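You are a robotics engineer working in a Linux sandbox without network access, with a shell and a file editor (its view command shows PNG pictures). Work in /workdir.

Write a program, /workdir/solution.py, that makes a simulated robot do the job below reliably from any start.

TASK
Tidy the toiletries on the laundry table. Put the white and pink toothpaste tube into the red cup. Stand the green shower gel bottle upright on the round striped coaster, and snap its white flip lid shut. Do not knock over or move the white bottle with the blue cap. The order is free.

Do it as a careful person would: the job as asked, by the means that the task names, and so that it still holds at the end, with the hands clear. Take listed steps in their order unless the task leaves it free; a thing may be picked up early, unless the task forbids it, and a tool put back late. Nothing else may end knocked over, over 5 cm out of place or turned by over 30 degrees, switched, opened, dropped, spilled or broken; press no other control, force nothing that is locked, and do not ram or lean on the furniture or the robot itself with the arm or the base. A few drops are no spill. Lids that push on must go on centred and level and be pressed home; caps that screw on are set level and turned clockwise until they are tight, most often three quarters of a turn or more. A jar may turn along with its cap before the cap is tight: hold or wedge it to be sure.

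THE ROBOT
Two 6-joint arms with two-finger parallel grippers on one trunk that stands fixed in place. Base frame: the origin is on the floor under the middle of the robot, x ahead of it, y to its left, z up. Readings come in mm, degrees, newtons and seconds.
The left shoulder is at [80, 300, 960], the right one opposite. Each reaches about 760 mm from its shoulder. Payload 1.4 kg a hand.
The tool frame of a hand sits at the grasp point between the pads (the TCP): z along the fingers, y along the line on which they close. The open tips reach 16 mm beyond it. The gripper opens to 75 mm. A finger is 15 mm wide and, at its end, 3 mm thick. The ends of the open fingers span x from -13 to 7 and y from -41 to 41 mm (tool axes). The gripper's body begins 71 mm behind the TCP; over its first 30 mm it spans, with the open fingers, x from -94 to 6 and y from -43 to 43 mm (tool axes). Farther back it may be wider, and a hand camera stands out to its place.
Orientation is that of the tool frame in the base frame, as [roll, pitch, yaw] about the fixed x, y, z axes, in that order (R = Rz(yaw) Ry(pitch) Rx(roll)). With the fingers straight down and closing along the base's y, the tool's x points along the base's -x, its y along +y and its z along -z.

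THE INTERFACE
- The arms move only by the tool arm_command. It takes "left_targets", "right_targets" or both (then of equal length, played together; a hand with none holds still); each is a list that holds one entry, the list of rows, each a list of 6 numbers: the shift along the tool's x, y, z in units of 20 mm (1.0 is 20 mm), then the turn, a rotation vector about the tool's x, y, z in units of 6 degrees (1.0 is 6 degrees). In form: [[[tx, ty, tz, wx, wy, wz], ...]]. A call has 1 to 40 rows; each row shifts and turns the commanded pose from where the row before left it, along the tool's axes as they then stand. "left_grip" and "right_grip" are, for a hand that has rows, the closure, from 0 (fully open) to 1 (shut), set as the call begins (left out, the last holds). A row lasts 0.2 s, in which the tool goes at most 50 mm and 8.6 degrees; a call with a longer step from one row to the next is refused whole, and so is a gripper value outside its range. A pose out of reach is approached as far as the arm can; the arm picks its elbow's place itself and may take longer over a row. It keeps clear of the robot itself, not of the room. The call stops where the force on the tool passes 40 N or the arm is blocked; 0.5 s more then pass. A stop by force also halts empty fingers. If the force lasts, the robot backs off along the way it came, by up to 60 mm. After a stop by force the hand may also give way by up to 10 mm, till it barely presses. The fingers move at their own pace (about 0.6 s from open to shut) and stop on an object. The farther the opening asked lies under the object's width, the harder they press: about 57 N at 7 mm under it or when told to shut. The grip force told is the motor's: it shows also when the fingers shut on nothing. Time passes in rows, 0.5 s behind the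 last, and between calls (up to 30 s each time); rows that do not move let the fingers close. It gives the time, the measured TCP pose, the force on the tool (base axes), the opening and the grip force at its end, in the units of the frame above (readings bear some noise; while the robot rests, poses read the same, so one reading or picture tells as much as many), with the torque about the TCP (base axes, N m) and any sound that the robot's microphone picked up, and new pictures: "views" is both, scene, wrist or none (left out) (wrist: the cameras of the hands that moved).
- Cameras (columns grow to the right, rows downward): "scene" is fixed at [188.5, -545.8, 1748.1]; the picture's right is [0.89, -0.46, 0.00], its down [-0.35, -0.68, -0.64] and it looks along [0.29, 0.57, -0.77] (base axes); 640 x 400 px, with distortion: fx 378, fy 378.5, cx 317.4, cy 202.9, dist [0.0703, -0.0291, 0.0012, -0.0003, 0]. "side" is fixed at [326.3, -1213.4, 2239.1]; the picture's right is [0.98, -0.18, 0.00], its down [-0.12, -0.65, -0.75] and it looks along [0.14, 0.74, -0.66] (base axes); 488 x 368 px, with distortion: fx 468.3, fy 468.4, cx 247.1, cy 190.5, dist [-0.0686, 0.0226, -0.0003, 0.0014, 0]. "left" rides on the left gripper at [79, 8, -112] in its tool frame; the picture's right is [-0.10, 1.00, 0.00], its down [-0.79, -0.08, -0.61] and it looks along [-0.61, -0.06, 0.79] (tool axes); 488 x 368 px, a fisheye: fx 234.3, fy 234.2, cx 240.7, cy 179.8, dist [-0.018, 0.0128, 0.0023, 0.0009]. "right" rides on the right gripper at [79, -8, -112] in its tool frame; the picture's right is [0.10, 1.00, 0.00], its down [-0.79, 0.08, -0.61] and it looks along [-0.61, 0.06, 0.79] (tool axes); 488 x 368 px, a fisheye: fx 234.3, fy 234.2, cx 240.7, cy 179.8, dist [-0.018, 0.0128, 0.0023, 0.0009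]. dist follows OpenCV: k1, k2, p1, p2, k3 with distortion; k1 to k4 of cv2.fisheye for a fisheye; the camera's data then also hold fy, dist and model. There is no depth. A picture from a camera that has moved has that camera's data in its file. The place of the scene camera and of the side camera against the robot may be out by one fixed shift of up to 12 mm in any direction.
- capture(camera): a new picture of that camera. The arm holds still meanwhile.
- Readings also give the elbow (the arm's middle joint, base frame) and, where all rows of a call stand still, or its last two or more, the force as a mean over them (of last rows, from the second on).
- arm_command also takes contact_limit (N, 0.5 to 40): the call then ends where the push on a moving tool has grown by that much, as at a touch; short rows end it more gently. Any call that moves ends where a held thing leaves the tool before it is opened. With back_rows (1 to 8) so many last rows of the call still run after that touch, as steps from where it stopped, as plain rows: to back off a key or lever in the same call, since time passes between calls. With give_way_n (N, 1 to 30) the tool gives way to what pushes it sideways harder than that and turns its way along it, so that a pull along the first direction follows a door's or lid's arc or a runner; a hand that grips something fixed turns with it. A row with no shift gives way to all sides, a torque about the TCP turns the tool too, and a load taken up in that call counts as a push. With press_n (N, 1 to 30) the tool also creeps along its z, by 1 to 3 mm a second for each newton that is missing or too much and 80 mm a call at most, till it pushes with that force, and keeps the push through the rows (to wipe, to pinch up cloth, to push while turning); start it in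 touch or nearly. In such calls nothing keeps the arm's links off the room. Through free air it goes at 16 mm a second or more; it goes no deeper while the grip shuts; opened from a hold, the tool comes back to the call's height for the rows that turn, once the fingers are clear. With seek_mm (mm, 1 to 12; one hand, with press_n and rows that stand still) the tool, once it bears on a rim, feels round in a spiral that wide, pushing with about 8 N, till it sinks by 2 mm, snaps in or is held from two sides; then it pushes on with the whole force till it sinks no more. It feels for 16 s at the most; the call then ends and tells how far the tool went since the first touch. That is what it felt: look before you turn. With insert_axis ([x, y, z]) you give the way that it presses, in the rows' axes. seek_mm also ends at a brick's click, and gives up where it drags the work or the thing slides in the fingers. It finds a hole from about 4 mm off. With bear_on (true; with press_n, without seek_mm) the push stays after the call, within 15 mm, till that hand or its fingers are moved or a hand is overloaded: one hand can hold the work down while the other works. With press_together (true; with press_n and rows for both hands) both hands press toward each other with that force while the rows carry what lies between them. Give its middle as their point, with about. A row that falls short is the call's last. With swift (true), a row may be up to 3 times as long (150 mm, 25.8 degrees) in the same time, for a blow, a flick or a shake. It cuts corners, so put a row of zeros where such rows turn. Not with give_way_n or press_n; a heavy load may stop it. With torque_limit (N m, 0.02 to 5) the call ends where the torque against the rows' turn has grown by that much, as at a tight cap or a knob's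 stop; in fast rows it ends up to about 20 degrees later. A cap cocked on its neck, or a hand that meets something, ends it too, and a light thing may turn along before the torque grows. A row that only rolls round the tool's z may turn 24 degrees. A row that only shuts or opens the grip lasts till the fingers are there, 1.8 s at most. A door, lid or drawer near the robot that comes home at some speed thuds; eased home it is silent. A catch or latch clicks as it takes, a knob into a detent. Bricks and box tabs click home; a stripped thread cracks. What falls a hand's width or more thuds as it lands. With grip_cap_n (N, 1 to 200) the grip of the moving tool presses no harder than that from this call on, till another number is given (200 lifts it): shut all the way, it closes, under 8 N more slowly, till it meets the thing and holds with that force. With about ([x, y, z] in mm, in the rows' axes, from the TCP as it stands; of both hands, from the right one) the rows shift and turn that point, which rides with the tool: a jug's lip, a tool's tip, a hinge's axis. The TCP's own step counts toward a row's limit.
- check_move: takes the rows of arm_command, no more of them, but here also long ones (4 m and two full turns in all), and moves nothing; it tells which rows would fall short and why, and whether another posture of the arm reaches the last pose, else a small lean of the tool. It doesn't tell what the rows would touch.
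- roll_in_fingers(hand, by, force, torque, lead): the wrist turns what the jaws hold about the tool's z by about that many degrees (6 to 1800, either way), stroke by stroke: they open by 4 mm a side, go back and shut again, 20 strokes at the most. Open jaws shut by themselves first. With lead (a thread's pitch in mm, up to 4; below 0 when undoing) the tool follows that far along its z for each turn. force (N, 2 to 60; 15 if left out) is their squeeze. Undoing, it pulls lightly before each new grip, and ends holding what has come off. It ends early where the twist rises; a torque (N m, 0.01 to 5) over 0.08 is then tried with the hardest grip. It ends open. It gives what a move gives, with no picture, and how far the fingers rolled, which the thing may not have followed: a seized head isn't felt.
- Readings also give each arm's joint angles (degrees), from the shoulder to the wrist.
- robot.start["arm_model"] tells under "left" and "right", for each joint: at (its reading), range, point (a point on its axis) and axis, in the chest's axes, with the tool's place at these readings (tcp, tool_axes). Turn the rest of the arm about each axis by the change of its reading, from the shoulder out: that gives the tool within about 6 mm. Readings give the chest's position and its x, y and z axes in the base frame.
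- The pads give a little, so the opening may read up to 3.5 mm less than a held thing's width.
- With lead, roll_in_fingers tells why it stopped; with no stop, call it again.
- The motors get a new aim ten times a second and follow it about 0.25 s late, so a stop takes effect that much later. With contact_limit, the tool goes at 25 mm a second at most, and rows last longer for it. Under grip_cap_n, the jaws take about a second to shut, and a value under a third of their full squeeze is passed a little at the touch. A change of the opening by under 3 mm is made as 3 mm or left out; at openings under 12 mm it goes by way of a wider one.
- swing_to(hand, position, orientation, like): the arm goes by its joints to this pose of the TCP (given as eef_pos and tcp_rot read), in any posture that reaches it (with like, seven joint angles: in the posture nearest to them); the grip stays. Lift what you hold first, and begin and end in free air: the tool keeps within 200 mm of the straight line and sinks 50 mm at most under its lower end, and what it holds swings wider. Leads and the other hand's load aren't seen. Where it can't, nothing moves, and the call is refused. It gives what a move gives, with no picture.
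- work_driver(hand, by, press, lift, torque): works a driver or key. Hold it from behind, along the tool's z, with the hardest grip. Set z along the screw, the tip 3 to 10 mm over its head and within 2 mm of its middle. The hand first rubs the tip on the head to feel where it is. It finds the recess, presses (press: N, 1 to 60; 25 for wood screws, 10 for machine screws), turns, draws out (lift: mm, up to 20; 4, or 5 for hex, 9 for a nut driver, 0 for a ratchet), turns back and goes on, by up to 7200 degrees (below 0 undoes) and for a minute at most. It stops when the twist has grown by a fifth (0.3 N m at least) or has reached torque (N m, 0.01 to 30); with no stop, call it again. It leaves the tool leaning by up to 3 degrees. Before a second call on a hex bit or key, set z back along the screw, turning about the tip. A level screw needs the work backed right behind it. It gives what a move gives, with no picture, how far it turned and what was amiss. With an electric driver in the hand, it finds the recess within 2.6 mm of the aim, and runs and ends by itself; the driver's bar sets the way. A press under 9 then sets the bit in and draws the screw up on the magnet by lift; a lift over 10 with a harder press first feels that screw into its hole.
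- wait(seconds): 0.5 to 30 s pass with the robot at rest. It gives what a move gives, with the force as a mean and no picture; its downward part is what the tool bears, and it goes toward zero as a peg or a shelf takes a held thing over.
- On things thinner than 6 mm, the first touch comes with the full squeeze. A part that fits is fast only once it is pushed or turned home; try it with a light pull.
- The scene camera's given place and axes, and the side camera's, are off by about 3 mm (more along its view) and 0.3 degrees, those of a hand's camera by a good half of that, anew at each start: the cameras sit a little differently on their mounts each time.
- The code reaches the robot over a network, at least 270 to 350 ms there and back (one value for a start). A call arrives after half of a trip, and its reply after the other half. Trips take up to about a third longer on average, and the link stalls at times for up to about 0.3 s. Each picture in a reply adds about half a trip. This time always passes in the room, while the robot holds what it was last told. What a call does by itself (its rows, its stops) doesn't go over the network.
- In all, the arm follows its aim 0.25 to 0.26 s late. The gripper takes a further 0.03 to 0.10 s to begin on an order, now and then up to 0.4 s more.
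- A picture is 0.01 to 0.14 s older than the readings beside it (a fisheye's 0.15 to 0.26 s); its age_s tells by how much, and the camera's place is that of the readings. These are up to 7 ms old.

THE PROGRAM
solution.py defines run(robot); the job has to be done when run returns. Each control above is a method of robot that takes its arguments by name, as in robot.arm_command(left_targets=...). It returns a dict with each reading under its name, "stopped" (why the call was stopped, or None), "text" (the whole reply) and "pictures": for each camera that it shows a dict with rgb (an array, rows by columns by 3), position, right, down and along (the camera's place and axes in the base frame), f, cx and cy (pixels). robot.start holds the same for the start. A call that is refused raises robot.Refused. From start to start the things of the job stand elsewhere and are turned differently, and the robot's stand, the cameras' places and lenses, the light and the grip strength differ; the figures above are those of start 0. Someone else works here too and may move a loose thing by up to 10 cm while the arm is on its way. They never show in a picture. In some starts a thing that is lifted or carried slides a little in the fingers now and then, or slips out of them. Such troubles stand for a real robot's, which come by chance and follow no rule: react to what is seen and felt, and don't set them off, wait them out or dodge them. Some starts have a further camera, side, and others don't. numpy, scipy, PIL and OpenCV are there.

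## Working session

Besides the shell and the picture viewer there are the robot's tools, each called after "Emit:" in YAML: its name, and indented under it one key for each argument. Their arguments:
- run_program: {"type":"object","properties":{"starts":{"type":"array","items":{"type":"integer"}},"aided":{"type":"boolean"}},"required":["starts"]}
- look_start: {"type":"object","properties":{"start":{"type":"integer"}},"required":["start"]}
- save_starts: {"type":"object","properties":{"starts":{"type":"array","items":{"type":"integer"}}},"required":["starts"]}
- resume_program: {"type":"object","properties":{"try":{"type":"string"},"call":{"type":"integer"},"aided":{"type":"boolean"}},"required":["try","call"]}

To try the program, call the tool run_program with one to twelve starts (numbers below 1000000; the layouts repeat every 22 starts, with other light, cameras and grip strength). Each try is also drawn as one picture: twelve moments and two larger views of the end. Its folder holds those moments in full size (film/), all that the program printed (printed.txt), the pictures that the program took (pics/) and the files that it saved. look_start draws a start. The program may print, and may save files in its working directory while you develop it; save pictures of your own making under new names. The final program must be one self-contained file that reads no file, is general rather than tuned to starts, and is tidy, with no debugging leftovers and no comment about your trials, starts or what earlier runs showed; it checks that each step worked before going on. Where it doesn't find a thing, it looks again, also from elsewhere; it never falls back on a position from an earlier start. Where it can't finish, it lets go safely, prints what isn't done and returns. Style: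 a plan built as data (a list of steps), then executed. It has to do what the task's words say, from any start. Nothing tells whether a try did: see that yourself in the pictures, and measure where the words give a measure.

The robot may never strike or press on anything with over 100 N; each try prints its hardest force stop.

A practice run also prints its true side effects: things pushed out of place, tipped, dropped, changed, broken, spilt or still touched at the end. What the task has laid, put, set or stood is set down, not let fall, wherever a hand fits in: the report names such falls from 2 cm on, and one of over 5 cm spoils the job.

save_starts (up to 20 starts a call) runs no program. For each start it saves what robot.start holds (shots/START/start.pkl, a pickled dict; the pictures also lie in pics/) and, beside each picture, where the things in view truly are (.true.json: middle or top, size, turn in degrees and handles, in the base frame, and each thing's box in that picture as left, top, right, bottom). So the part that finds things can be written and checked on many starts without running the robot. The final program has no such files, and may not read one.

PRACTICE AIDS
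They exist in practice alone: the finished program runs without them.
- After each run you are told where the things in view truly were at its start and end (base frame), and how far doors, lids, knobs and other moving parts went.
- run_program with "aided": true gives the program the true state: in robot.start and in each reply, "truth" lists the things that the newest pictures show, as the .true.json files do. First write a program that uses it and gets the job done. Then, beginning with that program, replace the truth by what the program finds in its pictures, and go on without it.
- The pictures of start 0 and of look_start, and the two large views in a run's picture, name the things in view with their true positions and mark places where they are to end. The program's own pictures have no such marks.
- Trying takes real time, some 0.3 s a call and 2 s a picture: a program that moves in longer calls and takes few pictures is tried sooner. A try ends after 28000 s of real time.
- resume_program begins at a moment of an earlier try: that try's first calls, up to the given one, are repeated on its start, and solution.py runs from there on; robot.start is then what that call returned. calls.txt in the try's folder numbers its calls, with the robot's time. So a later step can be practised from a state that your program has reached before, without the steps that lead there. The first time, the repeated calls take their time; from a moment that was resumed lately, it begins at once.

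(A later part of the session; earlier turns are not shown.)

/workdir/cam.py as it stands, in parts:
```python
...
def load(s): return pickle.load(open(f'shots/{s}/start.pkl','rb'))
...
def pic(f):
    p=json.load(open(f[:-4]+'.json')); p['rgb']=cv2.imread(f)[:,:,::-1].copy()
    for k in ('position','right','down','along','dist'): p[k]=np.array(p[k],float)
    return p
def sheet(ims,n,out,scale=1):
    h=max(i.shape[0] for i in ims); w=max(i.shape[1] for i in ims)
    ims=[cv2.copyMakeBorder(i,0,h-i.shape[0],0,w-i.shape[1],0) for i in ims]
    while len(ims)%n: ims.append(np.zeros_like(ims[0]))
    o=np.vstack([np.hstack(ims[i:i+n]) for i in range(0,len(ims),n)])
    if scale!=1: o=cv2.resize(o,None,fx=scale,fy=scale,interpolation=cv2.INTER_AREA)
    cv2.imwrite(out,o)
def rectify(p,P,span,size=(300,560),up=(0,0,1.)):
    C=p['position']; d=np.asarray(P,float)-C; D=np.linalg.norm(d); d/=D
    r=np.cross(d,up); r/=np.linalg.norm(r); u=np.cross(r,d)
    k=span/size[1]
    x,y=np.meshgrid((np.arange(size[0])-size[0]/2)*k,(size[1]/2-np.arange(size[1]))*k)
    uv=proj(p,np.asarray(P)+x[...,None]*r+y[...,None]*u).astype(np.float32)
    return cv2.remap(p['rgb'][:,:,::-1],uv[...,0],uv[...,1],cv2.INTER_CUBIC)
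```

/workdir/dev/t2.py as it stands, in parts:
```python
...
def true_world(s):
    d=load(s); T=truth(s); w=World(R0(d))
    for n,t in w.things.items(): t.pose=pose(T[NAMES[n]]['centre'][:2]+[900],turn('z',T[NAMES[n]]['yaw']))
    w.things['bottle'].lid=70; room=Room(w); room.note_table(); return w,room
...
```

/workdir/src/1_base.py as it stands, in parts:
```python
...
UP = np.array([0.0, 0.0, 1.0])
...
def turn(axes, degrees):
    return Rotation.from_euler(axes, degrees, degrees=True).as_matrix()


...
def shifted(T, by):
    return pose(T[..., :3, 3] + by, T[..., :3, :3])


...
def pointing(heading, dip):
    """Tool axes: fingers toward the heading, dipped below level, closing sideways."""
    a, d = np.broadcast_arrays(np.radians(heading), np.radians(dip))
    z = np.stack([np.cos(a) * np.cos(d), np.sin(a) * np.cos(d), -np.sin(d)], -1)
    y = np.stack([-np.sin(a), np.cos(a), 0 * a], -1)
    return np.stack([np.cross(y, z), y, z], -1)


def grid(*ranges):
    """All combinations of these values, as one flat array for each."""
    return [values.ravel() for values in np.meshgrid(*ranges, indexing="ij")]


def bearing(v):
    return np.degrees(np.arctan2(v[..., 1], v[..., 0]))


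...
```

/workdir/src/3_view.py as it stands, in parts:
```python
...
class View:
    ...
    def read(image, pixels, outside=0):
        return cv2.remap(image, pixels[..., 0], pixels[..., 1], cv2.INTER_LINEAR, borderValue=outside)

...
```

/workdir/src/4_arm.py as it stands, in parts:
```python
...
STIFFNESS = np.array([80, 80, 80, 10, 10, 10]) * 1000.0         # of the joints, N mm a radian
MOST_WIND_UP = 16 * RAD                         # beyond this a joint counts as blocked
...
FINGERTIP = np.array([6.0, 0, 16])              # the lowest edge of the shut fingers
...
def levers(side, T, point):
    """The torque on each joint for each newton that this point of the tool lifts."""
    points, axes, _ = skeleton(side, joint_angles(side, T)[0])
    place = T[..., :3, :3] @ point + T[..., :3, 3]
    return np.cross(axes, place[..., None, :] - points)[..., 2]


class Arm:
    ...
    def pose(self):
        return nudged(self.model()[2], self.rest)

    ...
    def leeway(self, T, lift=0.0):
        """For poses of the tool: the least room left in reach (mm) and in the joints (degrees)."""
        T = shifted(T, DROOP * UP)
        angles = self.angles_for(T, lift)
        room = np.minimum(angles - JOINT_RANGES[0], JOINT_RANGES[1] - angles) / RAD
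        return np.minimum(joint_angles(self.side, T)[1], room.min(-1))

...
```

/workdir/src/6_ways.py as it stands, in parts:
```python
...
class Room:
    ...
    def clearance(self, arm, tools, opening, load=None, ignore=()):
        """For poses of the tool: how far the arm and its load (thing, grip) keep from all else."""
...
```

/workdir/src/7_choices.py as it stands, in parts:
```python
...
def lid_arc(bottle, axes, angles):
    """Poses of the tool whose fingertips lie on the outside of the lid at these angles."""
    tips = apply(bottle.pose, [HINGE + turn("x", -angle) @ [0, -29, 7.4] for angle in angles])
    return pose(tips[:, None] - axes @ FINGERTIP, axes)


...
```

View /workdir/runs/014_start4/film.png

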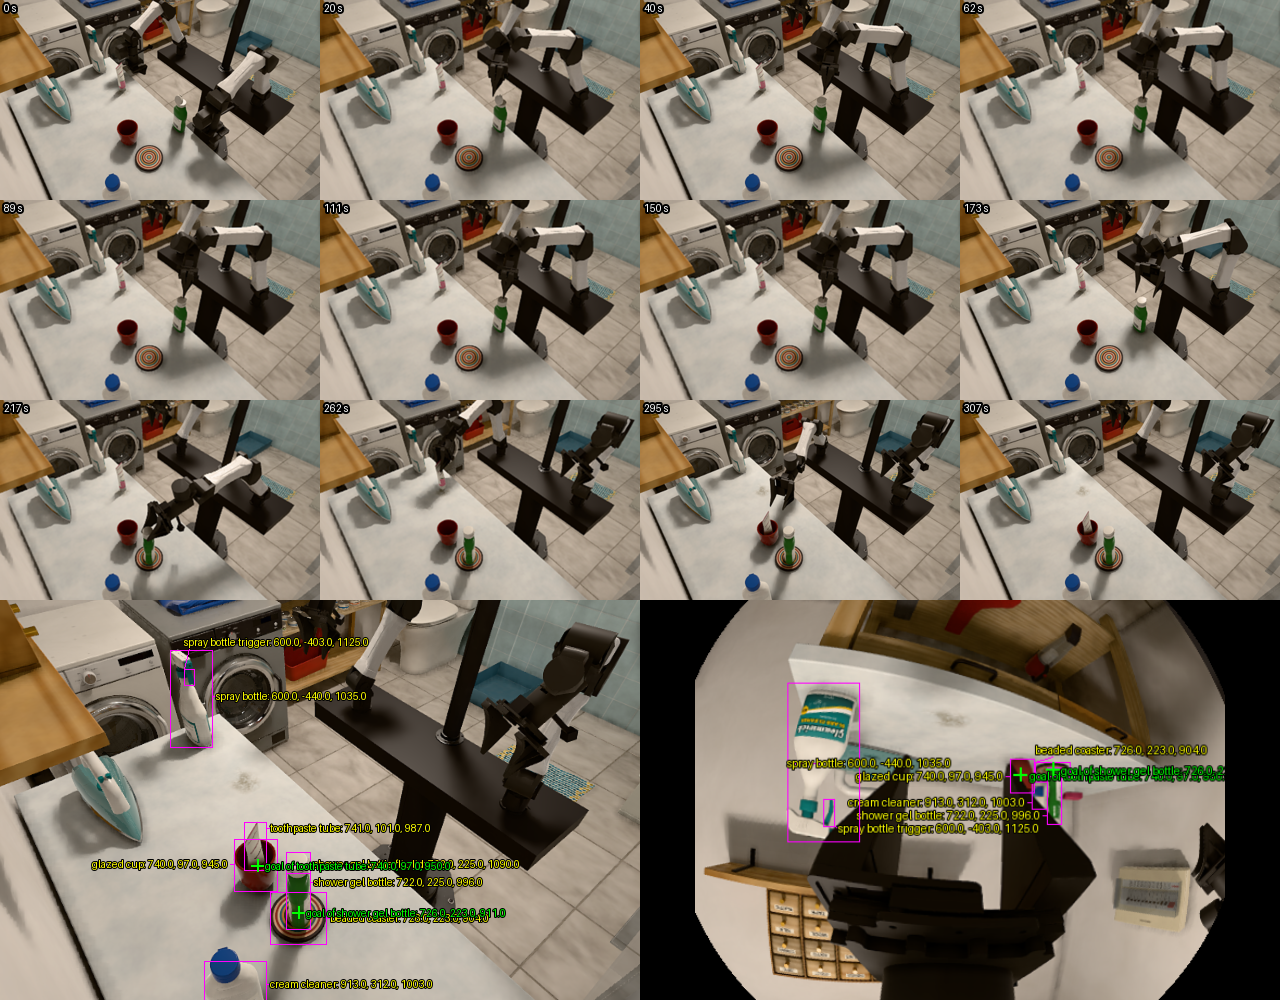

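```bash
cd /workdir && export OPENBLAS_NUM_THREADS=1
cat > dev/t3.py <<'E'
import sys; sys.argv=['x']; exec(open('/workdir/dev/t2.py').read().split("if __name__")[0])
for s in range(22):
    w,room=true_world(s); B=w.things['bottle']; o='%2d'%s
    for a in w.arms.values(): a.reading=pose(a.base+[200,0,170],pointing(0,50))
    for a in w.arms.values():
      o+=' || %s r%3.0f'%(a.side[0],np.linalg.norm((B.place-a.base)[:2]))
      for dips,rolls in (((15,20,25,30,40,50,60,70,80),(0,)),((15,20,25,30,40,50,60,70,80),(-30,-15,0,15,30)),((5,10),(0,)),((5,10),(-20,0,20)),((0,5,10,15),(-90,-60,-45,45,60,90))):
        aside,dip,roll=grid(np.arange(-80,81,5.0),dips,rolls)
        axes=pointing(bearing(B.place-a.base)+aside,dip)@np.array([turn('z',r) for r in roll])
        T=lid_arc(B,axes,[0])[0]
        lw=np.minimum(np.minimum(a.leeway(T),a.leeway(T,-30)),a.leeway(shifted(T,20*UP)))
        gap=room.clearance(a,T,0,ignore=[B])
        st=MOST_WIND_UP/abs(levers(a.side,T,FINGERTIP)/STIFFNESS).max(-1)*(lw>2)*(gap>10); k=st.argmax()
        o+=' | %2.0fN a%3d d%2d r%3d'%(st[k],aside[k],dip[k],roll[k]) if a.side=='left' else ' %2.0f'%st[k]
    print(o)
E
python3 dev/t3.py
```

```text
 0 || l r507 | 27N a-50 d30 r  0 | 29N a-50 d15 r-30 | 29N a-60 d 5 r  0 | 35N a 60 d 5 r 20 | 48N a 60 d 0 r 90 || r r524 26 29 27 33 47
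 1 || l r469 | 28N a 50 d30 r  0 | 31N a 40 d40 r 30 | 31N a-60 d 5 r  0 | 31N a-60 d 5 r  0 | 53N a-60 d 0 r-90 || r r559 26 28 29 34 44
 2 || l r595 | 19N a-45 d15 r  0 | 20N a-45 d15 r-15 | 26N a-60 d 5 r  0 | 26N a-60 d 5 r  0 | 40N a 60 d 0 r 90 || r r606 19 20 22 25 34
 3 || l r488 | 28N a-50 d30 r  0 | 29N a 45 d30 r 30 | 30N a-60 d 5 r  0 | 34N a 60 d 5 r 20 | 51N a 60 d 0 r 90 || r r590 19 22 26 26 41
 4 || l r480 | 28N a 50 d30 r  0 | 31N a 40 d40 r 30 | 31N a-60 d 5 r  0 | 31N a-60 d 5 r  0 | 54N a 60 d 0 r 90 || r r673 14 14 15 16 21
 5 || l r520 | 26N a 55 d20 r  0 | 28N a-50 d15 r-30 | 30N a-60 d 5 r  0 | 33N a 60 d 5 r 20 | 48N a 60 d 0 r 90 || r r632 15 16 19 19 25
 6 || l r580 | 22N a-50 d15 r  0 | 23N a-45 d15 r-30 | 27N a-60 d 5 r  0 | 32N a-60 d 5 r-20 | 42N a 60 d 0 r 90 || r r576 21 22 26 31 42
 7 || l r545 | 27N a 55 d15 r  0 | 28N a 50 d15 r 30 | 28N a 60 d 5 r  0 | 35N a 60 d 5 r 20 | 45N a-60 d 0 r-90 || r r510 27 29 28 35 50
 8 || l r482 | 27N a 50 d30 r  0 | 28N a 50 d15 r 30 | 30N a 60 d 5 r  0 | 31N a 60 d 5 r 20 | 51N a 60 d 0 r 90 || r r776  0  0  0  0  0
 9 || l r437 | 28N a 50 d30 r  0 | 32N a 45 d40 r 15 | 27N a 55 d10 r  0 | 32N a 55 d 5 r 20 | 58N a 60 d 0 r 60 || r r666 13 14 15 16 19
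10 || l r596 | 20N a 50 d15 r  0 | 22N a 45 d15 r 30 | 26N a-60 d 5 r  0 | 26N a-60 d 5 r  0 | 41N a 60 d 0 r 90 || r r530 27 28 28 34 46
11 || l r433 | 29N a 45 d40 r  0 | 33N a 45 d40 r 15 | 28N a 55 d 5 r  0 | 34N a 55 d 5 r 20 | 55N a 55 d 0 r 90 || r r678 13 14 15 16 19
12 || l r538 | 26N a 55 d15 r  0 | 28N a 50 d15 r 30 | 28N a 60 d 5 r  0 | 34N a 60 d 5 r 20 | 47N a-60 d 0 r-90 || r r620 18 19 22 24 36
13 || l r473 | 28N a-50 d30 r  0 | 31N a 45 d40 r 15 | 30N a 60 d 5 r  0 | 31N a-55 d 5 r-20 | 55N a 60 d 0 r 90 || r r561 26 28 29 34 44
14 || l r505 | 26N a 55 d15 r  0 | 29N a 45 d30 r 30 | 28N a 60 d 5 r  0 | 35N a 60 d 5 r 20 | 49N a 60 d 0 r 90 || r r786  0  0  0  0  0
15 || l r524 | 26N a 55 d15 r  0 | 29N a 50 d15 r 30 | 29N a 60 d 5 r  0 | 34N a-60 d 5 r-20 | 48N a-60 d 0 r-90 || r r562 26 28 27 33 45
16 || l r482 | 28N a 50 d30 r  0 | 31N a 40 d40 r 30 | 29N a-60 d 5 r  0 | 33N a-60 d 5 r-20 | 53N a-60 d 0 r-90 || r r528 27 29 28 35 48
17 || l r546 | 27N a-55 d15 r  0 | 28N a-50 d15 r-30 | 28N a-60 d 5 r  0 | 35N a-60 d 5 r-20 | 45N a 60 d 0 r 90 || r r504 27 29 29 34 49
18 || l r524 | 26N a-55 d20 r  0 | 29N a 50 d15 r 30 | 29N a 60 d 5 r  0 | 33N a 60 d 5 r 20 | 47N a-60 d 0 r-90 || r r569 26 28 28 33 44
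19 || l r517 | 26N a 55 d20 r  0 | 28N a-50 d15 r-30 | 30N a-60 d 5 r  0 | 33N a 60 d 5 r 20 | 48N a 60 d 0 r 90 || r r572 21 24 26 31 42
20 || l r490 | 28N a 50 d30 r  0 | 29N a-45 d30 r-30 | 31N a 60 d 5 r  0 | 34N a-60 d 5 r-20 | 51N a-60 d 0 r-90 || r r568 26 28 29 33 44
21 || l r318 | 31N a 45 d40 r  0 | 38N a 35 d50 r 30 | 28N a 50 d 5 r  0 | 32N a 45 d 5 r 20 | 60N a 50 d 0 r 60 || r r628 16 17 19 21 28
```

```bash
cd /workdir && ls runs/014_start1/pics | tail -12 | tr '\n' ' '; tail -8 runs/014_start1/calls.txt | cut -c1-250; python3 - <<'E'
from cam import *
import pickle
ims=[]
for s,k in ((1,9),(5,7)):
    L=pickle.load(open(f'runs/014_start{s}/looks.pkl','rb'))
    print(L[k]['pics'], L[k]['truth']['shower gel bottle'], L[k-1]['truth']['shower gel bottle'])
    for cam,n in L[k]['pics'].items():
        p=pic(glob.glob(f'runs/014_start{s}/pics/*{n:03d}_{cam}.png')[0])
        c=L[k]['truth']['shower gel bottle']['centre']
        ims.append(p['rgb'][:,:,::-1] if cam=='left' else cv2.resize(rectify(p,np.array(c)+[0,0,40],330,(400,368)),(400,368)))
sheet(ims,3,'viz/a.png')
E
```

```text
072_scene.json 072_scene.png 073_side.json 073_side.png 074_left.json 074_left.png 088_scene.json 088_scene.png 089_side.json 089_side.png 090_left.json 090_left.png 69 102.5 s arm_command
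70 106.1 s arm_command
71 107.7 s arm_command
72 109.3 s arm_command
73 109.7 s capture
74 110.1 s capture
75 110.6 s capture
76 114.4 s arm_command
{'scene': 73, 'side': 74, 'left': 75} {'name': 'shower gel bottle', 'centre': [486.0, 64.0, 993.0], 'size': [68.0, 42.0, 175.0], 'yaw': 62.0, 'tilt': 7, 'foot_top_z': [903.0, 1083.0]} {'name': 'shower gel bottle', 'centre': [473.0, 77.0, 988.0], 'size': [68.0, 42.0, 175.0], 'yaw': 48.0, 'tilt': 0, 'foot_top_z': [900.0, 1075.0]}Traceback (most recent call last):
  File "<stdin>", line 8, in <module>
IndexError: list index out of range
```

View /workdir/viz/a.png

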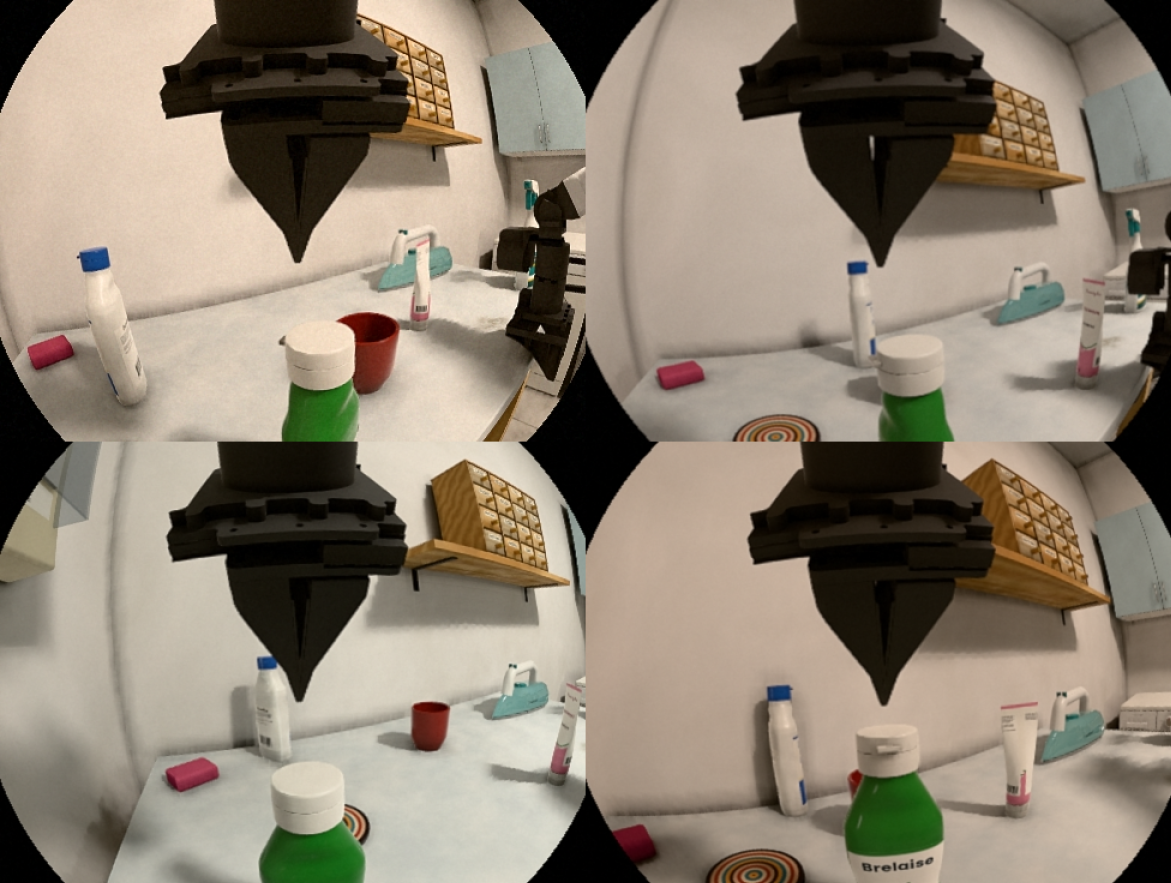

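```bash
cd /workdir && ls runs/014_start1/pics/*.png | xargs -n1 basename | tr '\n' ' '; python3 - <<'E'
from cam import *
import pickle
def looks(d):
    L=pickle.load(open(d+'/looks.pkl','rb')); fs=[f for f in sorted(glob.glob(d+'/pics/*.png')) if not f.split('/')[-1].startswith('000')]
    for l in L: l['files']={c:fs.pop(0) for c in l['pics']}
    return L
ims=[]
for s,k in ((1,9),(5,7)):
    L=looks(f'runs/014_start{s}')
    print(L[k]['files'], L[k]['truth']['shower gel bottle'], L[k-1]['truth']['shower gel bottle'])
    for cam,f in L[k]['files'].items():
        p=pic(f)
        c=L[k]['truth']['shower gel bottle']['centre']
        ims.append(p['rgb'][::-1,::-1,::-1] if cam=='left' else cv2.resize(rectify(p,np.array(c)+[0,0,40],330,(400,368)),(400,368)))
sheet(ims,3,'viz/slip.png')
E
```

```text
000_left.png 000_right.png 000_scene.png 000_side.png 001_scene.png 002_side.png 006_scene.png 007_side.png 008_left.png 009_right.png 012_scene.png 013_side.png 014_left.png 022_scene.png 023_side.png 024_left.png 026_scene.png 027_side.png 028_left.png 030_scene.png 031_side.png 032_left.png 037_scene.png 038_side.png 039_left.png 068_scene.png 069_side.png 070_left.png 072_scene.png 073_side.png 074_left.png 088_scene.png 089_side.png 090_left.png {'scene': 'runs/014_start1/pics/088_scene.png', 'side': 'runs/014_start1/pics/089_side.png', 'left': 'runs/014_start1/pics/090_left.png'} {'name': 'shower gel bottle', 'centre': [486.0, 64.0, 993.0], 'size': [68.0, 42.0, 175.0], 'yaw': 62.0, 'tilt': 7, 'foot_top_z': [903.0, 1083.0]} {'name': 'shower gel bottle', 'centre': [473.0, 77.0, 988.0], 'size': [68.0, 42.0, 175.0], 'yaw': 48.0, 'tilt': 0, 'foot_top_z': [900.0, 1075.0]}
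{'scene': 'runs/014_start5/pics/073_scene.png', 'side': 'runs/014_start5/pics/074_side.png', 'left': 'runs/014_start5/pics/075_left.png'} {'name': 'shower gel bottle', 'centre': [549.0, 120.0, 1003.0], 'size': [68.0, 42.0, 175.0], 'yaw': 163.0, 'tilt': 8, 'foot_top_z': [913.0, 1093.0]} {'name': 'shower gel bottle', 'centre': [543.0, 108.0, 988.0], 'size': [68.0, 42.0, 175.0], 'yaw': 171.0, 'tilt': 0, 'foot_top_z': [900.0, 1075.0]}
```

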